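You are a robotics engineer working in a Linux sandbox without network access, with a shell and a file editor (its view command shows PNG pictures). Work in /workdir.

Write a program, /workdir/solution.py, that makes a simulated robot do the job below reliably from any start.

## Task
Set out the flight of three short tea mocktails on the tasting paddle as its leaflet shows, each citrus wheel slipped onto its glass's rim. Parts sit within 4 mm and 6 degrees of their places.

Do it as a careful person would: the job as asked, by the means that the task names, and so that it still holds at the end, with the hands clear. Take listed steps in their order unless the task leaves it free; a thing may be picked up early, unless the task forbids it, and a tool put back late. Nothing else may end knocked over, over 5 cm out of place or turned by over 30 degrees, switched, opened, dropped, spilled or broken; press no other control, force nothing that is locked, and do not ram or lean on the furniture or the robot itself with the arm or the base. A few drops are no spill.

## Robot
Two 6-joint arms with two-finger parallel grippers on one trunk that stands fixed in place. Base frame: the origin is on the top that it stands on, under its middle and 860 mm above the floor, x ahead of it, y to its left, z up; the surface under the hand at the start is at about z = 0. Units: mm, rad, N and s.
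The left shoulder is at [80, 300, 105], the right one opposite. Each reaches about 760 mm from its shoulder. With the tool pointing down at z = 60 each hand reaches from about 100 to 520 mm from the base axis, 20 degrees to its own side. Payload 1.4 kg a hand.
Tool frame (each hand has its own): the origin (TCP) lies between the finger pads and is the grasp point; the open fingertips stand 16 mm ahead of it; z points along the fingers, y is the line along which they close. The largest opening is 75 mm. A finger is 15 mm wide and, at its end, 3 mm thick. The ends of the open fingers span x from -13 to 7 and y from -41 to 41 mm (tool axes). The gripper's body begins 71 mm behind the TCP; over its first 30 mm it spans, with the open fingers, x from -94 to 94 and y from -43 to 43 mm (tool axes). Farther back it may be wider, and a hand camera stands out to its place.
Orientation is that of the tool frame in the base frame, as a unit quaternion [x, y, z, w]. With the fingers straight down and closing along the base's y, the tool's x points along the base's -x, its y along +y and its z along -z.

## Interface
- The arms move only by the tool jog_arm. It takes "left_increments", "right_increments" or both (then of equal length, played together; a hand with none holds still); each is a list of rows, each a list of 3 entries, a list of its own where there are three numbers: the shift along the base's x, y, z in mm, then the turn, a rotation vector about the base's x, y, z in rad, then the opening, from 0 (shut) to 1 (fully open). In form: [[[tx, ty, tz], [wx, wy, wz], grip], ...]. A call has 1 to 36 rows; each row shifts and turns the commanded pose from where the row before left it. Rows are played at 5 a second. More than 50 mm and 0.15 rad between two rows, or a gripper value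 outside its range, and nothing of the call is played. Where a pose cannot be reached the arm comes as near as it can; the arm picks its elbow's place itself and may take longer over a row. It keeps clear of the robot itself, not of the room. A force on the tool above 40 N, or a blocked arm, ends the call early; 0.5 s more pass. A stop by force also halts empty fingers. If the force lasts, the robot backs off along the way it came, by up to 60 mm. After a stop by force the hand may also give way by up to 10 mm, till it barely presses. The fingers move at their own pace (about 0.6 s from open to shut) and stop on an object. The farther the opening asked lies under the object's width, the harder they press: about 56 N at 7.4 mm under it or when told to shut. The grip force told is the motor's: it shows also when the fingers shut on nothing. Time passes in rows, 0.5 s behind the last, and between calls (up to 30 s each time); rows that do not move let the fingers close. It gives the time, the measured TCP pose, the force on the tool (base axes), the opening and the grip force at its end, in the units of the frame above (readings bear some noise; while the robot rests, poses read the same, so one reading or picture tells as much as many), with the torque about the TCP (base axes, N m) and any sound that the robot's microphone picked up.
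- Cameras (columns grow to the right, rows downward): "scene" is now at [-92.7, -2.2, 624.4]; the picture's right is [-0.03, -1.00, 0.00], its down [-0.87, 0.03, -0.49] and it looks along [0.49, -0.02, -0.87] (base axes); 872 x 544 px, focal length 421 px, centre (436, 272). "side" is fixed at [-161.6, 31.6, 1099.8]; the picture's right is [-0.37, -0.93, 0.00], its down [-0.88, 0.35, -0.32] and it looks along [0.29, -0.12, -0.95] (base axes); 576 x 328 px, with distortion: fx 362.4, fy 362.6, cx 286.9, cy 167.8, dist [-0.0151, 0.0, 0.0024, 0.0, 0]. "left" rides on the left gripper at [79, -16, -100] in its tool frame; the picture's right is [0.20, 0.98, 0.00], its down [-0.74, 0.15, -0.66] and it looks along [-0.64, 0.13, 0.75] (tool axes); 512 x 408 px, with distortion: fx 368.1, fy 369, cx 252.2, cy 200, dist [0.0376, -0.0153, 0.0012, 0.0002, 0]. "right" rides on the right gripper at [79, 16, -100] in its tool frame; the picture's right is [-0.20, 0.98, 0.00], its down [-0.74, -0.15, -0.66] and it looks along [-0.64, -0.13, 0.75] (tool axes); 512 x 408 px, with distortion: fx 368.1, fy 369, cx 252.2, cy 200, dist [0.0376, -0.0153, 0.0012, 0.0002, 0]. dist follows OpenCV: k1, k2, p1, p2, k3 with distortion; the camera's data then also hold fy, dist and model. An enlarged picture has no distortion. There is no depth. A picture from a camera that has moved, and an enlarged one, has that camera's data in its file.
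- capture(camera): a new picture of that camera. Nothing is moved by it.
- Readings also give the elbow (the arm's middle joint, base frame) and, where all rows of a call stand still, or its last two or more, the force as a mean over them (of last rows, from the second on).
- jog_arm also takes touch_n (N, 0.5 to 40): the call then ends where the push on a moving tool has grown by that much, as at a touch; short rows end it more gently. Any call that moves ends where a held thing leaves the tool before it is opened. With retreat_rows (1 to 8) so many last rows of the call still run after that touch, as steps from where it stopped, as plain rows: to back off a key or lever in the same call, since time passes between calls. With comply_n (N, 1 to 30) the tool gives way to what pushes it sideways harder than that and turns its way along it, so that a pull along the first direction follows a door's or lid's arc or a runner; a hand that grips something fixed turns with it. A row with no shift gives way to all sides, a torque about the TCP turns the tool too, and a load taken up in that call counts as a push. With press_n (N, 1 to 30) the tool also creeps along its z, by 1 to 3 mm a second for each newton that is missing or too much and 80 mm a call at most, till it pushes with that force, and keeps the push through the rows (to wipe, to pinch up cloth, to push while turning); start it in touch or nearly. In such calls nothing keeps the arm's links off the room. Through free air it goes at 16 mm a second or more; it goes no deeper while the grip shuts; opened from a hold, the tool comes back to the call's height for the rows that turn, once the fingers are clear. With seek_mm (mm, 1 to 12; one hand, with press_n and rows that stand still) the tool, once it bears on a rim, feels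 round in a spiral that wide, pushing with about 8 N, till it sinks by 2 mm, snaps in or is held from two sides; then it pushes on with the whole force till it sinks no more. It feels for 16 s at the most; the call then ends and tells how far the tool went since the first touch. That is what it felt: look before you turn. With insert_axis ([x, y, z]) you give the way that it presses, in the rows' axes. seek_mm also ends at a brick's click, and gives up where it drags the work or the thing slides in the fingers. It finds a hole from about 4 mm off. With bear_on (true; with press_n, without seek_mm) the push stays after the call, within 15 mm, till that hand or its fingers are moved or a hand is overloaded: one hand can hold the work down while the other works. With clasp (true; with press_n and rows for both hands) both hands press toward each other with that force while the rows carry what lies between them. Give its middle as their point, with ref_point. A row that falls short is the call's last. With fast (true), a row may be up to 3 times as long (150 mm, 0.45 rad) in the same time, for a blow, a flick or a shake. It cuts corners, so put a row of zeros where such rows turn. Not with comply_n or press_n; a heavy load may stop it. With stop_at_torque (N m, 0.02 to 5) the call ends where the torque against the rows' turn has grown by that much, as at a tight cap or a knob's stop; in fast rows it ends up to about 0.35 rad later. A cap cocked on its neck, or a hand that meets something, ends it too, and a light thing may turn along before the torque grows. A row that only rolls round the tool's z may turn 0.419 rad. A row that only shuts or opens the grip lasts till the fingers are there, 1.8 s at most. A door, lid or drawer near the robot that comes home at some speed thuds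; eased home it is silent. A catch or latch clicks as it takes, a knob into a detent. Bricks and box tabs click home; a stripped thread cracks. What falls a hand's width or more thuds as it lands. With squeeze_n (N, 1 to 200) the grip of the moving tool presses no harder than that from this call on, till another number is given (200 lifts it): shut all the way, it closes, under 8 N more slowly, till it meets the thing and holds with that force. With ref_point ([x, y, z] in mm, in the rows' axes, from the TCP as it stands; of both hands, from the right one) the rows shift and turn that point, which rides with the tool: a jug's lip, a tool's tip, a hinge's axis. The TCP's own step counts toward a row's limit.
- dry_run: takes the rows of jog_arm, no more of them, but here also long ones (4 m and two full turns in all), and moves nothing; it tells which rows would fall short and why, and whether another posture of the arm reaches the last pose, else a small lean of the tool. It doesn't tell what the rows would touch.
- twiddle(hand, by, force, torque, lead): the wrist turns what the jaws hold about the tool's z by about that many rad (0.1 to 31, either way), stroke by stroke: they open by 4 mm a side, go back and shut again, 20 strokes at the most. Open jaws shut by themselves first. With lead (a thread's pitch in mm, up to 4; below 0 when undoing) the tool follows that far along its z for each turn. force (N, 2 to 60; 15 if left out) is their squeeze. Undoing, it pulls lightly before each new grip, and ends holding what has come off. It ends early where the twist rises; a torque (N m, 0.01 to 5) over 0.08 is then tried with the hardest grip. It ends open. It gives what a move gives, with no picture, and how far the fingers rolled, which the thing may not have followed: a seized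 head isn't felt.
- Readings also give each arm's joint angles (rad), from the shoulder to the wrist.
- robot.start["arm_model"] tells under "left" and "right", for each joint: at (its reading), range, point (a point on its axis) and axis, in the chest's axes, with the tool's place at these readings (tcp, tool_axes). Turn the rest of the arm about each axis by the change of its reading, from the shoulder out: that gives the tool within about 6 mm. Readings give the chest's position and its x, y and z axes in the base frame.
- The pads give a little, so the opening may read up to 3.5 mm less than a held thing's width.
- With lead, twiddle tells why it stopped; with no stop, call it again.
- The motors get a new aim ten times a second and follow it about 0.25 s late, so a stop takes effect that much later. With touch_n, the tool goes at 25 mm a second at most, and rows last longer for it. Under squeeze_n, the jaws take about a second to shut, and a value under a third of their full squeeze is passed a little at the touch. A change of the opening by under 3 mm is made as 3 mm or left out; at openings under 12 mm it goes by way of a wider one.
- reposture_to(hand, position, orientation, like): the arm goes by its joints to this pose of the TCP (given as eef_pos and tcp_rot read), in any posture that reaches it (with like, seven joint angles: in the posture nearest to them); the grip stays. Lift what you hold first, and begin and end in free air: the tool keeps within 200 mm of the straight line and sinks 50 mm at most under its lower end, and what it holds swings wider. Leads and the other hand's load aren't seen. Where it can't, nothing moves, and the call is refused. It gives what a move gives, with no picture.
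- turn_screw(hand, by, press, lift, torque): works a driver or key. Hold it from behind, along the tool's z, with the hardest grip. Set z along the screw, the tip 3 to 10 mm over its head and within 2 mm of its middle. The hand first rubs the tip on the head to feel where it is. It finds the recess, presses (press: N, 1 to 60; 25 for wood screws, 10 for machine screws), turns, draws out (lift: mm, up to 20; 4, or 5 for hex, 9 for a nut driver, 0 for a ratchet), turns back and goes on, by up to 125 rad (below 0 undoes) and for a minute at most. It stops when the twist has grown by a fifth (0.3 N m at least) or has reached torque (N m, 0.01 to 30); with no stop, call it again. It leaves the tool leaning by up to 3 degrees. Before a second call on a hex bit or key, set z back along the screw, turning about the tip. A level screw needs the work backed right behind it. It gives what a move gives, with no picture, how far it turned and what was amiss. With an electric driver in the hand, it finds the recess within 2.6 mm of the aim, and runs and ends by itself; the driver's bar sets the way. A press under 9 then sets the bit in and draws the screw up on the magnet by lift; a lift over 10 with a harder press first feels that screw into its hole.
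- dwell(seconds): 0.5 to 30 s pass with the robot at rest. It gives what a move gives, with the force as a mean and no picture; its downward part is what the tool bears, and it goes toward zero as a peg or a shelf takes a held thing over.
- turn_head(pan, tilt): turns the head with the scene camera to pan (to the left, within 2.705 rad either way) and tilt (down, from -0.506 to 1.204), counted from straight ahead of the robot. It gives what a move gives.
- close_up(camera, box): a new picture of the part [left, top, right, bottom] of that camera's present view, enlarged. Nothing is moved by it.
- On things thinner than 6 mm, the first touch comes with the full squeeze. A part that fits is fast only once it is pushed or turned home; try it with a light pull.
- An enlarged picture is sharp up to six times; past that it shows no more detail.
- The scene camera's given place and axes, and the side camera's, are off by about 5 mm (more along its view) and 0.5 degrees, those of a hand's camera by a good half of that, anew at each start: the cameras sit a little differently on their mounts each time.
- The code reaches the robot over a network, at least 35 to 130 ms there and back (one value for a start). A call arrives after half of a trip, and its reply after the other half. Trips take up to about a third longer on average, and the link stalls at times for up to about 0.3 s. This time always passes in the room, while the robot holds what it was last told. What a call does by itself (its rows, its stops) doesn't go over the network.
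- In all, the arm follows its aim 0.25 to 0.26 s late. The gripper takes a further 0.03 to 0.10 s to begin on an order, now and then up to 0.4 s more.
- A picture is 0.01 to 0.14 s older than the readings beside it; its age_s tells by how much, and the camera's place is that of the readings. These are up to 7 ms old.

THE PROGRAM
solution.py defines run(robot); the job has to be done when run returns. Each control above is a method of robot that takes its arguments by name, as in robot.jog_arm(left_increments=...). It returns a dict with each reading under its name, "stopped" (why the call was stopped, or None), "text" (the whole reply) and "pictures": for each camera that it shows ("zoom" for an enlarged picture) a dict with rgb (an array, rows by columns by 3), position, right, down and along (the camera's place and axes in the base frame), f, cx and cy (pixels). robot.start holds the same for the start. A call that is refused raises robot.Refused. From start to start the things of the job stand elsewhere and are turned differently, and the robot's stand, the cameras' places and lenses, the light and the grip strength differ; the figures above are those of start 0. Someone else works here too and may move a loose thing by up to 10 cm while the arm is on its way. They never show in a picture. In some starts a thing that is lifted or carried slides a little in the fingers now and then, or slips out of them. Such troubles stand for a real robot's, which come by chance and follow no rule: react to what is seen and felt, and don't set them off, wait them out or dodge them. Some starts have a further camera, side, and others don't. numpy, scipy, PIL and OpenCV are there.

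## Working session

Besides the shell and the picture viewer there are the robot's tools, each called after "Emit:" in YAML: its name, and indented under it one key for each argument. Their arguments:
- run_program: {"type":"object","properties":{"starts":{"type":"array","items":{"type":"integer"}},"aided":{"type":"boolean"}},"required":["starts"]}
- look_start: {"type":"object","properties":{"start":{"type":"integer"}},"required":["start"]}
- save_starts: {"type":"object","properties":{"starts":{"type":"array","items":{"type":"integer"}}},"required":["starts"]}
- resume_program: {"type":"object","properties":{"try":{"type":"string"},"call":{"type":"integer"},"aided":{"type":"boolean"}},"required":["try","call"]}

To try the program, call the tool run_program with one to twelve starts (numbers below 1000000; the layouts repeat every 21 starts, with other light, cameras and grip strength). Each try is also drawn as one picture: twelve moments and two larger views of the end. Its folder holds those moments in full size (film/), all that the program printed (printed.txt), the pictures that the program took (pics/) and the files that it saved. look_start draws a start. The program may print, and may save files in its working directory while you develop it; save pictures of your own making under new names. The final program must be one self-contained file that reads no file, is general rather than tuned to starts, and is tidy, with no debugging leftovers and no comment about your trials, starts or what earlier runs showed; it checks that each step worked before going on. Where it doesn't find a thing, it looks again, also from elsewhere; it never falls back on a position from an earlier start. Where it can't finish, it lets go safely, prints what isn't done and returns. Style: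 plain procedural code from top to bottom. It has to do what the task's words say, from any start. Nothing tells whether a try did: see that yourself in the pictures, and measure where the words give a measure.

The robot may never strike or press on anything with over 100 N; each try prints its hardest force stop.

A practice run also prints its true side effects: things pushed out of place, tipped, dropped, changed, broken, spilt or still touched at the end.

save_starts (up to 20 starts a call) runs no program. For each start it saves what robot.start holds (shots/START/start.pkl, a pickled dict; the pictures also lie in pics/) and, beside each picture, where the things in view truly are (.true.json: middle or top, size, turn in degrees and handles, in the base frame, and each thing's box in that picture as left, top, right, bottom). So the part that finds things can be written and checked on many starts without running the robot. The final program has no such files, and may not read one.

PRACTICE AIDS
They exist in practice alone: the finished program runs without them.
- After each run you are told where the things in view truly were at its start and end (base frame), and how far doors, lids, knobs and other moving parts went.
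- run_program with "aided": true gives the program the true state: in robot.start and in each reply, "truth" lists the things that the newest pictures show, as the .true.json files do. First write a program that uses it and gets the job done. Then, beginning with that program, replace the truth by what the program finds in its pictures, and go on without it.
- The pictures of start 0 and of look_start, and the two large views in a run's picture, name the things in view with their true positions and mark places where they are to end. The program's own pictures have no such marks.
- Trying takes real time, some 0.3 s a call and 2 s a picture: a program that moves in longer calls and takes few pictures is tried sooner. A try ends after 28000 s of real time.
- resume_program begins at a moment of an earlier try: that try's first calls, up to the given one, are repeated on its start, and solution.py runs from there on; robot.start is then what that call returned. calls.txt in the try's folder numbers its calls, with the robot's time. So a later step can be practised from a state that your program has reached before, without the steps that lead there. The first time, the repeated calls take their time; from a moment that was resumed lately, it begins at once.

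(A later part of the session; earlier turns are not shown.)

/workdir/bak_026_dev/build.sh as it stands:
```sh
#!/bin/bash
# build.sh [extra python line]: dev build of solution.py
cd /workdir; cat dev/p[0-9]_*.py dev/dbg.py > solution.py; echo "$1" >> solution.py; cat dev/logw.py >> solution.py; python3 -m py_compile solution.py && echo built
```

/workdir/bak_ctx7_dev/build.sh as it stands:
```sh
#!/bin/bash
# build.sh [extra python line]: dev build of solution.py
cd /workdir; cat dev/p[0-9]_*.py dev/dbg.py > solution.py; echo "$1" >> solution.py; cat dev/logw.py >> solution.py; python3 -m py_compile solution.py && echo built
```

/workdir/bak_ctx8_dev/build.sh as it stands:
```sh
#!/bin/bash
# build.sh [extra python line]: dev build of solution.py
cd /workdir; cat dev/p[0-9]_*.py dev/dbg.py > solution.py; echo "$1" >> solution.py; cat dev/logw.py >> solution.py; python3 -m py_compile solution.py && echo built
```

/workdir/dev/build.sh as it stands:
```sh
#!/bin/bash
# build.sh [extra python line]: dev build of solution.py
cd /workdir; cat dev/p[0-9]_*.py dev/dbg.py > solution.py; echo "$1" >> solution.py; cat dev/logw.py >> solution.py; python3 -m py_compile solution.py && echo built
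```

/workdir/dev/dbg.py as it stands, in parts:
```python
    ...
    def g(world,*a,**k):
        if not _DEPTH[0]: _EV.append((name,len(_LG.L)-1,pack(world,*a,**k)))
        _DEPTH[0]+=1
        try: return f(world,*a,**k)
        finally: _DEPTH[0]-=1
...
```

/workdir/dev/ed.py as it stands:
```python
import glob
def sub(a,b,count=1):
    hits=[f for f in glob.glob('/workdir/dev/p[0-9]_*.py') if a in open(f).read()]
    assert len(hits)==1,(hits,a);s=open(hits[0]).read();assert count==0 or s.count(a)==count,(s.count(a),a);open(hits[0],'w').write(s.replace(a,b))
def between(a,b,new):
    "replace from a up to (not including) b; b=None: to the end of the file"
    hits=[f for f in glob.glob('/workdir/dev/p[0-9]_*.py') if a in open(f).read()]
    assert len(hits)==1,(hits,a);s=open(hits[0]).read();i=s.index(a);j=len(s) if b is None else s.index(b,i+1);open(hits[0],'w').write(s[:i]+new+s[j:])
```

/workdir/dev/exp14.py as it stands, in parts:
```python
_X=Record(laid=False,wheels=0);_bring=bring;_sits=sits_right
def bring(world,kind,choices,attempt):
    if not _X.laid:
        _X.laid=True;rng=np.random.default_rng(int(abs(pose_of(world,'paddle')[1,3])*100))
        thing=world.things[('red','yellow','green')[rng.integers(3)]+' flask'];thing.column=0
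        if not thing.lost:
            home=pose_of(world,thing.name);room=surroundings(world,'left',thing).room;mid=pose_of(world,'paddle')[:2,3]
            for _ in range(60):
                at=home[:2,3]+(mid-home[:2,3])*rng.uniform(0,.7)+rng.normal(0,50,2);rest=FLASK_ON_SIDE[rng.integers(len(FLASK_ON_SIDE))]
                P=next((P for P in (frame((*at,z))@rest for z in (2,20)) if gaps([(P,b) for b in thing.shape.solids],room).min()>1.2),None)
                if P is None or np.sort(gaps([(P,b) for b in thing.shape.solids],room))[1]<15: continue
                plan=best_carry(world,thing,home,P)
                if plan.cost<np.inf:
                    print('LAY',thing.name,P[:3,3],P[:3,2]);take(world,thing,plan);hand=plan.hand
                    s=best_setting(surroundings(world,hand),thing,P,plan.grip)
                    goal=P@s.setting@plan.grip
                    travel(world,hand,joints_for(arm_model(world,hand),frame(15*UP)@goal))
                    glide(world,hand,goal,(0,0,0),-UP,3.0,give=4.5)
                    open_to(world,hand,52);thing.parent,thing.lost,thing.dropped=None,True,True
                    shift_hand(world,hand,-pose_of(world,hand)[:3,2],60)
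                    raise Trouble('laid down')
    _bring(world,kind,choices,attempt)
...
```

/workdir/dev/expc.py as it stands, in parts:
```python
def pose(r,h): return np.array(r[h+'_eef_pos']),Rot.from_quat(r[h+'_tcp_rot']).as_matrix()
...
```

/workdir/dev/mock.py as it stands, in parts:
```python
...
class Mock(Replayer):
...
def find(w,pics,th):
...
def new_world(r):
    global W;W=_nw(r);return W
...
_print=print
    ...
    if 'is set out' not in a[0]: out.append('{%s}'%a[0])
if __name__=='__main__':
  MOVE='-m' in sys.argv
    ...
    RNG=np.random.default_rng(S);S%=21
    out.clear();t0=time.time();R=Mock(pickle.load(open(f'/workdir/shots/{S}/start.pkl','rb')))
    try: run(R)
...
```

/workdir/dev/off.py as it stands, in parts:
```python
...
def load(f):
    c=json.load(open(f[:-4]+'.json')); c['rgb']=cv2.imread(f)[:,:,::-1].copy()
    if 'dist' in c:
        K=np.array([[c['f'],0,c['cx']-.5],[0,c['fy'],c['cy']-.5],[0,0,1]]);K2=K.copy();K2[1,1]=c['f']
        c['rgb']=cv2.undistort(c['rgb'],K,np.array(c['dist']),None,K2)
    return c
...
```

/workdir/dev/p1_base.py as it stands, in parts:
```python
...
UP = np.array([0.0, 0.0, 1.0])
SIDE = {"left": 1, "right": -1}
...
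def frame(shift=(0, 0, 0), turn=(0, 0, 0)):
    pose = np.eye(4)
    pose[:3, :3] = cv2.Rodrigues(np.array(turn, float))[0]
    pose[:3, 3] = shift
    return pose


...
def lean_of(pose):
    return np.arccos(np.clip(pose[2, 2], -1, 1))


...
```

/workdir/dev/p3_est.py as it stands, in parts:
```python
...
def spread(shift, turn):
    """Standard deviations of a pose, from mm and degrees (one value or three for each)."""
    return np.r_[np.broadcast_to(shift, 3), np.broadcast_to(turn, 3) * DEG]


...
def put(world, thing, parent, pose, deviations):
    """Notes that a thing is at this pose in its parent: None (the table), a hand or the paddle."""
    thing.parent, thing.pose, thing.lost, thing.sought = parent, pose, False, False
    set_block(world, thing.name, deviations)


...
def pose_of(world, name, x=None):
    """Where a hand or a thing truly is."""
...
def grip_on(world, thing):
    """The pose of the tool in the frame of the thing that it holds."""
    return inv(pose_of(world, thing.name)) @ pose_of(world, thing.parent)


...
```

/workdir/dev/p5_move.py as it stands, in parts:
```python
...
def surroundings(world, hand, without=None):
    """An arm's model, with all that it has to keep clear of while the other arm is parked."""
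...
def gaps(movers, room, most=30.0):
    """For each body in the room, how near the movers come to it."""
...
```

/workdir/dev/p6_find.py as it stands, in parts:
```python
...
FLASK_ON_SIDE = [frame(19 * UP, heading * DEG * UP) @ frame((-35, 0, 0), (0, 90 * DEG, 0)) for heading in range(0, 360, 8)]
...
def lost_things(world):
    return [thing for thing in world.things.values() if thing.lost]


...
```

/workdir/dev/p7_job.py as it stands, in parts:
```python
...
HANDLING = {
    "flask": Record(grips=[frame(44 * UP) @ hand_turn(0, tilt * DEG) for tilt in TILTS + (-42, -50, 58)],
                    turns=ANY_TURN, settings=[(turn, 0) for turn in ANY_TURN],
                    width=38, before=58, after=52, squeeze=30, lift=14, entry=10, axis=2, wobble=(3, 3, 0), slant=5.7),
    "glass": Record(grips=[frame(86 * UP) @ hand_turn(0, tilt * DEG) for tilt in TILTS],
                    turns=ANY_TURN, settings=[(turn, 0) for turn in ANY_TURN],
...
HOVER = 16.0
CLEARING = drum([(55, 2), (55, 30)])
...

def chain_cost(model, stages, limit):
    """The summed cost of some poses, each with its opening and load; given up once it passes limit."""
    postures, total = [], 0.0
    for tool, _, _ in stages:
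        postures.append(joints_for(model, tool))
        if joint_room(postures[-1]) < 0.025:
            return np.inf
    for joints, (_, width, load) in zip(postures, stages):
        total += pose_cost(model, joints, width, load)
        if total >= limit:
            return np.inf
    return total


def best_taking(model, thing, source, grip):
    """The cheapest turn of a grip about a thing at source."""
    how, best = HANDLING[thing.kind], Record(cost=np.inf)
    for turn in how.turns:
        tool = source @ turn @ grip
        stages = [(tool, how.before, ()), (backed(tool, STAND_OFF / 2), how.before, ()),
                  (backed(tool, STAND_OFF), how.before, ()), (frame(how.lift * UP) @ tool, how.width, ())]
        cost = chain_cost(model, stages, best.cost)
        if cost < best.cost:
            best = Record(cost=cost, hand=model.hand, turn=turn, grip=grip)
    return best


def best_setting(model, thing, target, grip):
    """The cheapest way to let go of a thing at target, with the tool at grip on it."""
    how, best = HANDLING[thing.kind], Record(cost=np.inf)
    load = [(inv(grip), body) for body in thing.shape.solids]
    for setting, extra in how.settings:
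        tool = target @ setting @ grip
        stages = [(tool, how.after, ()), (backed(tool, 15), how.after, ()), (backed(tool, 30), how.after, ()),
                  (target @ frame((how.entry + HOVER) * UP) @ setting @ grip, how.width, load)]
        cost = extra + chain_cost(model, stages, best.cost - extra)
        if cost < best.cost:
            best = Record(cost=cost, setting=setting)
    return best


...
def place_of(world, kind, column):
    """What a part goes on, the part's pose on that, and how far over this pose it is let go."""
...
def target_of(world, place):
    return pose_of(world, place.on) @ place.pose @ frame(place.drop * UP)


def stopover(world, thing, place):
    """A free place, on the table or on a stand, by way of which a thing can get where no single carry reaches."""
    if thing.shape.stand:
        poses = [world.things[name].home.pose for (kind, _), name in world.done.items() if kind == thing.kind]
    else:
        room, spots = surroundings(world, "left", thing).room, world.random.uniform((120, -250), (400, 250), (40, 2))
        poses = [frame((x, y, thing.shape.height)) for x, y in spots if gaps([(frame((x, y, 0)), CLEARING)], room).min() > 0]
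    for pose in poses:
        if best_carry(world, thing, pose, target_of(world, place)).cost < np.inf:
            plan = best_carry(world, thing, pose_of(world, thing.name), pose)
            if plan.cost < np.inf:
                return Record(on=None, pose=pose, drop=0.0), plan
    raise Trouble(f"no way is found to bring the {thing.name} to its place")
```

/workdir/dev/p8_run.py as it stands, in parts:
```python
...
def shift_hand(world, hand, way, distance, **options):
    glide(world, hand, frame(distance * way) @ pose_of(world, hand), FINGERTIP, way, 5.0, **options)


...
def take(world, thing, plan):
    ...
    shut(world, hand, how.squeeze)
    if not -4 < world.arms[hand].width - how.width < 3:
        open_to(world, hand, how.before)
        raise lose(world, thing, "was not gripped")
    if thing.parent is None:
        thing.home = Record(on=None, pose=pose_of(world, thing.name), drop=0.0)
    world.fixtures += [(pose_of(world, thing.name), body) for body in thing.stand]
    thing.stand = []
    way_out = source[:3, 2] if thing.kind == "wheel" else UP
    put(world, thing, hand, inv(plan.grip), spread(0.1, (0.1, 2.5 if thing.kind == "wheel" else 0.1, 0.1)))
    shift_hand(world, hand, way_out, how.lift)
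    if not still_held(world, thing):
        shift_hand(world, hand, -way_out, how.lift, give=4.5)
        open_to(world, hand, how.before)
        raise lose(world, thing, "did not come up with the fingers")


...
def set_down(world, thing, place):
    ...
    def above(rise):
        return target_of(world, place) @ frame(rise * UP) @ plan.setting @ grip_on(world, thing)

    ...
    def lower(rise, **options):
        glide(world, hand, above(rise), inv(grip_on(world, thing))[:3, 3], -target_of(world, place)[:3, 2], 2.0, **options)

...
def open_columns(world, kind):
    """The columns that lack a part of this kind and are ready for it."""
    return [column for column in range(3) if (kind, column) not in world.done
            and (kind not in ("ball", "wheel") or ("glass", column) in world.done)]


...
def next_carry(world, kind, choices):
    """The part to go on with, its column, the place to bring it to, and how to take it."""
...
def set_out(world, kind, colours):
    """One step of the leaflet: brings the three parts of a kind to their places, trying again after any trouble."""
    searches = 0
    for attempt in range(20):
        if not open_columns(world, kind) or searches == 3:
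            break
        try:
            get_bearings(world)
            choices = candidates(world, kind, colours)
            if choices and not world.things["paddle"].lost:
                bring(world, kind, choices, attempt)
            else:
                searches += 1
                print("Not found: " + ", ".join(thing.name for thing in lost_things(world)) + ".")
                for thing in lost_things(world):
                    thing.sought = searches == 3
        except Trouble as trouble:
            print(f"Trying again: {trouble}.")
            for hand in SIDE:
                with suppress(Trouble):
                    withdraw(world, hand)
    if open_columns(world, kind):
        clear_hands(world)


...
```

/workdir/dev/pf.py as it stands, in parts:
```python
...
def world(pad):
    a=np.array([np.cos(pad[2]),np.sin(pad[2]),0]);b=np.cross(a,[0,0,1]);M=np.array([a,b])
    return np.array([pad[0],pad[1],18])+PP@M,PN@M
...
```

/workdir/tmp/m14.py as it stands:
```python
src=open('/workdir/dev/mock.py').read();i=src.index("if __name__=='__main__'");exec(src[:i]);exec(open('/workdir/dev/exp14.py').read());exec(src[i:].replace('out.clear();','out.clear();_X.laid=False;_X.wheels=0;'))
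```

```bash
cd /workdir; export OMP_NUM_THREADS=1 OPENBLAS_NUM_THREADS=1; cat > tmp/m15.py <<'E'
import faulthandler;faulthandler.dump_traceback_later(100,exit=True)
src=open('/workdir/dev/mock.py').read();i=src.index("if __name__=='__main__'");exec(src[:i]);exec(open('/workdir/dev/exp14.py').read())
def print(*a): _print(time.strftime('%M:%S'),*a,flush=True)
exec(src[i:].replace('out.clear();','out.clear();_X.laid=False;_X.wheels=0;'))
E
python3 tmp/m15.py 1 2>&1 | cut -c1-160 | tail -30
```

```text
41:22 LAY yellow flask [ 307.49 -215.15   39.  ] [-0.62  0.79  0.  ]
41:24 Trying again: laid down.
41:56 Trying again: no way is found to bring the yellow flask to its place.
42:23 Trying again: no way is found to bring the yellow flask to its place.
42:49 Trying again: no way is found to bring the yellow flask to its place.
Timeout (0:01:40)!
Thread 0x00007f39f5308780 (most recent call first):
  File "/workdir/dev/p1_base.py", line 93 in forward
  File "/workdir/dev/p5_move.py", line 135 in arm_gaps
  File "/workdir/dev/p5_move.py", line 144 in pose_cost
  File "/workdir/dev/p7_job.py", line 66 in chain_cost
  File "/workdir/dev/p7_job.py", line 79 in best_taking
  File "/workdir/dev/p7_job.py", line 105 in best_carry
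  File "/workdir/dev/p7_job.py", line 134 in stopover
  File "/workdir/dev/p8_run.py", line 238 in next_carry
  File "/workdir/dev/p8_run.py", line 243 in bring
  File "<string>", line 23 in bring
  File "/workdir/dev/p8_run.py", line 266 in set_out
  File "/workdir/dev/p8_run.py", line 310 in run
  File "<string>", line 6 in <module>
  File "/workdir/tmp/m15.py", line 4 in <module>
```

```bash
cd /workdir; export OMP_NUM_THREADS=1 OPENBLAS_NUM_THREADS=1
PYTHONPATH=dev python3 - <<'E'
from ed import *
sub('''def chain_cost(model, stages, limit):''','''def way_up(pose):
    """The way in which a thing with this pose leaves its place: along its own axis, unless it lies on its side."""
    return pose[:3, 2] if pose[2, 2] > 0.9 else UP


def chain_cost(model, stages, limit):''')
sub("(frame(how.lift * UP) @ tool, how.width, ())]","(frame(how.lift * way_up(source)) @ tool, how.width, ())]")
sub("(target @ frame((how.entry + HOVER) * UP) @ setting @ grip, how.width, load)]","(frame((how.entry + HOVER) * way_up(target)) @ tool, how.width, load)]")
sub('''    way_out = source[:3, 2] if thing.kind == "wheel" else UP\n''','')
sub("shift_hand(world, hand, way_out, how.lift)","shift_hand(world, hand, way_up(source), how.lift)")
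sub("shift_hand(world, hand, -way_out, how.lift","shift_hand(world, hand, -way_up(source), how.lift")
sub('''        return target_of(world, place) @ frame(rise * UP) @ plan.setting @ grip_on(world, thing)''',
'''        return frame(rise * way_up(target_of(world, place))) @ target_of(world, place) @ plan.setting @ grip_on(world, thing)''')
sub("-target_of(world, place)[:3, 2], 2.0, **options)","-way_up(target_of(world, place)), 2.0, **options)")
sub("TILTS + (-42, -50, 58)]","TILTS + (-42, -50, -75, 58, 85)]")
sub('''        poses = [frame((x, y, thing.shape.height)) for x, y in spots if gaps([(frame((x, y, 0)), CLEARING)], room).min() > 0]
''','''        rests = FLASK_ON_SIDE if lean_of(pose_of(world, thing.name)) > 1 and thing.kind == "flask" else [frame(thing.shape.height * UP)]
        poses = [frame((x, y, 0)) @ rest for x, y in spots if gaps([(frame((x, y, 0)), CLEARING)], room).min() > 0
                 for rest in world.random.permutation(rests)[:4]]
''')
sub('''    searches = 0
    for attempt in range(20):
        if not open_columns(world, kind) or searches == 3:
''','''    searches, troubles = 0, []
    for attempt in range(20):
        if not open_columns(world, kind) or searches == 3 or len(troubles) - len(set(troubles)) == 5:
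''')
sub('''            print(f"Trying again: {trouble}.")
''','''            print(f"Trying again: {trouble}.")
            troubles.append(str(trouble))
''')
E
grep -n -A3 "def lean_of" dev/p1_base.py
cat > tmp/l1.py <<'E'
src=open('/workdir/dev/mock.py').read();exec(src[:src.index("if __name__=='__main__'")]);print=_print
MOVE=0;RNG=np.random.default_rng(int(sys.argv[1]))
for S in map(int,sys.argv[2:]):
    w=new_world(Mock(pickle.load(open(f'/workdir/shots/{S}/start.pkl','rb'))))
    for th in lost_things(w): find(w,[],th)
    th=w.things['yellow flask'];home=pose_of(w,th.name);place=place_of(w,'flask',1);target=target_of(w,place);n=0
    while n<4:
        at=home[:2,3]+(target-home)[:2,3]*RNG.uniform(0,.6)+RNG.normal(0,50,2);k=RNG.integers(len(FLASK_ON_SIDE))
        room=surroundings(w,'left',th).room
        for z in (0,18):
            P=frame((*at,z))@FLASK_ON_SIDE[k];g=np.sort(gaps([(P,b) for b in th.shape.solids],room))
            if -1<g[0]<3 and g[1]>2: break
        else: continue
        n+=1;put(w,th,None,P,spread(.1,.1));t=time.time()
        try: r=next_carry(w,'flask',{1:[th]});res=('D' if r[2].on else 'S',round(r[3].cost),round(np.degrees(np.arccos(-r[3].grip[2,2]))))
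        except Trouble: res='-',[h for h in SIDE if any(best_taking(surroundings(w,h,th),th,P,g).cost<np.inf for g in HANDLING['flask'].grips)]
        print(S,at.round(),z,k*8,res,'%.0fs'%(time.time()-t),flush=True)
E
(timeout 520 python3 tmp/l1.py 1 0 3 5 > tmp/e1.txt 2>&1 &) ; timeout 520 python3 tmp/l1.py 2 1 13 9; sleep 10; cat tmp/e1.txt
```

```text
57:def lean_of(pose):
58-    return np.arccos(np.clip(pose[2, 2], -1, 1))
59-
60-
1 [ 151. -415.] 0 160 ('-', []) 48s
1 [ 161. -465.] 0 104 ('D', 8, 42) 0s
1 [ 145. -457.] 0 200 ('D', 6, 48) 0s
1 [ 196. -333.] 0 312 ('S', 7, 85) 6s
13 [ 385. -118.] 18 240 ('D', 7, 50) 0s
13 [ 372. -148.] 18 160 ('D', 6, 42) 1s
13 [ 347. -143.] 18 224 ('D', 6, 42) 0s
13 [ 394. -141.] 18 312 ('D', 11, 58) 0s
9 [ 412. -300.] 18 280 ('S', 6, 75) 2s
9 [ 422. -269.] 0 104 ('D', 10, 50) 1s
9 [ 416. -459.] 0 176 ('-', []) 10s
9 [ 388. -401.] 0 352 ('-', []) 1s
0 [ 312. -388.] 0 336 ('S', 4, 85) 3s
0 [ 319. -362.] 0 136 ('D', 12, 50) 1s
0 [ 269. -391.] 0 144 ('D', 9, 50) 1s
0 [ 423. -198.] 0 224 ('S', 4, 75) 5s
3 [ 404. -541.] 0 128 ('D', 15, 50) 0s
3 [ 420. -348.] 18 192 ('D', 8, 50) 0s
3 [ 467. -477.] 0 288 ('-', []) 8s
3 [ 444. -515.] 0 96 ('D', 7, 42) 0s
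5 [ 248. -150.] 18 224 ('S', 3, 75) 3s
5 [ 391. -386.] 0 208 ('D', 7, 42) 0s
5 [ 380. -390.] 0 48 ('S', 6, 85) 1s
5 [ 334. -283.] 18 192 ('D', 16, 50) 0s
```

```bash
cd /workdir; export OMP_NUM_THREADS=1 OPENBLAS_NUM_THREADS=1
(timeout 560 python3 tmp/m14.py 0 2 4 10 > tmp/e1.txt 2>&1 &); timeout 560 python3 tmp/m14.py 1 3 7 14 | cut -c1-600; sleep 5; cut -c1-600 tmp/e1.txt
```

```text
1 {LAY} f0R48/12 {Trying again: laid down.} LIMIT-0.01 f0R10/0 f2R10/0 {Trying again: no way is found to bring the yellow flask to its place.} {Trying again: no way is found to bring the yellow flask to its place.} {Trying again: no way is found to bring the yellow flask to its place.} {Trying again: no way is found to bring the yellow flask to its place.} {Trying again: no way is found to bring the yellow flask to its place.} {Trying again: no way is found to bring the yellow flask to its place.} g2R0/1 (6s) g1L20/0 g0L10/0 b2R5/20 b1L5/20 b0L10/20 {Trying again: no way is found to bring the 
0 {LAY} f0L42/6 {Trying again: laid down.} f1R10/0 f2R10/0 {Trying again: no way is found to bring the red flask to its place.} {Trying again: no way is found to bring the red flask to its place.} {Trying again: no way is found to bring the red flask to its place.} {Trying again: no way is found to bring the red flask to its place.} {Trying again: no way is found to bring the red flask to its place.} {Trying again: no way is found to bring the red flask to its place.} g2L20/1 g1L10/1 g0L10/0 b2L5/20 b1L5/20 b0L5/20 {Trying again: no way is found to bring the red flask to its place.} {Trying ag
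```

```bash
cd /workdir; export OMP_NUM_THREADS=1 OPENBLAS_NUM_THREADS=1
sed -i 's/open_to(world,hand,52);thing.parent/open_to(world,hand,52);thing.pose=frame(-2*UP)@P;thing.parent/' dev/exp14.py
(timeout 500 python3 tmp/m14.py 0 2 4 10 > tmp/e1.txt 2>&1 &); timeout 500 python3 tmp/m14.py 1 3 7 14 | cut -c1-450; sleep 5; cut -c1-450 tmp/e1.txt
```

```text
1 {LAY} f0R48/12 {Trying again: laid down.} LIMIT-0.01 f0R10/0 f1R58/9 f2R10/0 g2R0/1 (5s) g1L20/1 g0L10/0 b2R5/20 b1L5/20 b0L10/20 w0R10/6 w1R10/6 w2R10/2 {FORCED} {The lime wheel does not sit right; setting it again.} w2R10/3 c2R34/10l1 c0L41/8l1 c1R27/12l1 67s 775
3 {LAY} f0R42/8 {Trying again: laid down.} f0R10/0 f1R42/6 f2R10/0 g2R10/1 g1L20/1 g0L10/0 b2R5/20 b1L5/20 b0L10/20 w0R10/6 w1R0/6 w2R10/2 {FORCED} {The lime wheel does not sit right; setting it again.} w2R10/3 c0L41/8l1 c2R41/9l1 c1R27/12l1 68s 775
7 {LAY} f0R42/8 {Trying again: laid down.} LIMIT-0.02 LIMIT-0.05 LIMIT-0.08 LIMIT-0.11 LIMIT-0.13 LIMIT-0.16 LIMIT-0.06 f0R42/6 f1R20/1 f2R42/8 g2L10/0 g1L10/1 g0L10/0 b2L5/20 b0L5/20 b1R5/20 w0R20/7 w1R10/6 w2R10/2 {FORCED} {The lime wheel does not sit right; setting it again.} w2R10/3 c2L20/14l2 c0L41/9l1 c1R27/11l1 59s 777
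14 {LAY} f0R58/11 LIMIT-0.01 LIMIT-0.03 LIMIT-0.06 LIMIT-0.08 LIMIT-0.10 {Trying again: laid down.} LIMIT-0.12 LIMIT-0.14 LIMIT-0.16 LIMIT-0.18 LIMIT-0.21 LIMIT-0.23 LIMIT-0.16 LIMIT-0.09 LIMIT-0.02 f1R10/0 f0R10/0 f2R85/5 RELAY f2L42/7 g0L41/3 g1L27/1 g2L10/0 b0R5/20 b1R40/22 b2L20/20 w2R16/6 w1R13/8 w0R10/6 {FORCED} {The orange wheel does not sit right; setting it again.} w0R16/10 c0R10/17l3 c1R20/55l2F c2L41/48l1F 83s 826
0 {LAY} f0L42/6 {Trying again: laid down.} f0R48/6 f1R10/0 f2R10/0 g2L20/1 g1L10/1 g0L10/0 b2L5/20 b1L5/20 b0L5/20 w0R10/6 w1R13/12 w2R10/2 {FORCED} {The lime wheel does not sit right; setting it again.} w2R10/3 c0L41/9l1 c2R41/8l1 c1R27/12l1 63s 773
2 {LAY} f0R50/6 {Trying again: laid down.} f0R15/2 f1R42/8 f2R15/1 g2L20/1 g1L10/0 g0L10/0 b2R5/20 b1L5/20 b0L10/20 w0R10/6 w1R10/6 w2R10/2 {FORCED} {The lime wheel does not sit right; setting it again.} w2R10/3 c0L41/9l1 c1R27/12l1 c2R41/8l1 70s 777
4 {LAY} f0L48/5 {Trying again: laid down.} f0L48/6 f1R27/1 f2R10/0 g2L10/0 g1L10/0 g0L10/0 b2L5/20 b1L5/20 b0L5/20 w0R15/13 w1R10/7 w2R10/2 {FORCED} {The lime wheel does not sit right; setting it again.} w2R10/3 c2L20/14l2 c0L41/10l0 c1R27/12l1 51s 776
10 {LAY} f0R50/6 {Trying again: laid down.} f0R50/8 f1R10/0 f2R10/0 g2R20/0 g1L20/1 g0L10/0 b2R5/20 b1L10/20 b0L10/20 w0R10/6 w1R10/6 w2R10/2 {FORCED} {The lime wheel does not sit right; setting it again.} w2R10/3 c0L41/8l1 c2R34/9l1 c1R27/12l1 72s 776
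```

```bash
cd /workdir; sed -i 's/\[:3,2\],60)/[:3,2],30)/' dev/exp14.py; dev/build.sh "TIME_LIMIT=2300
$(cat dev/exp14.py)"; mkdir -p bak_027_dev; cp dev/p[0-9]_*.py bak_027_dev/
```

```text
built
```

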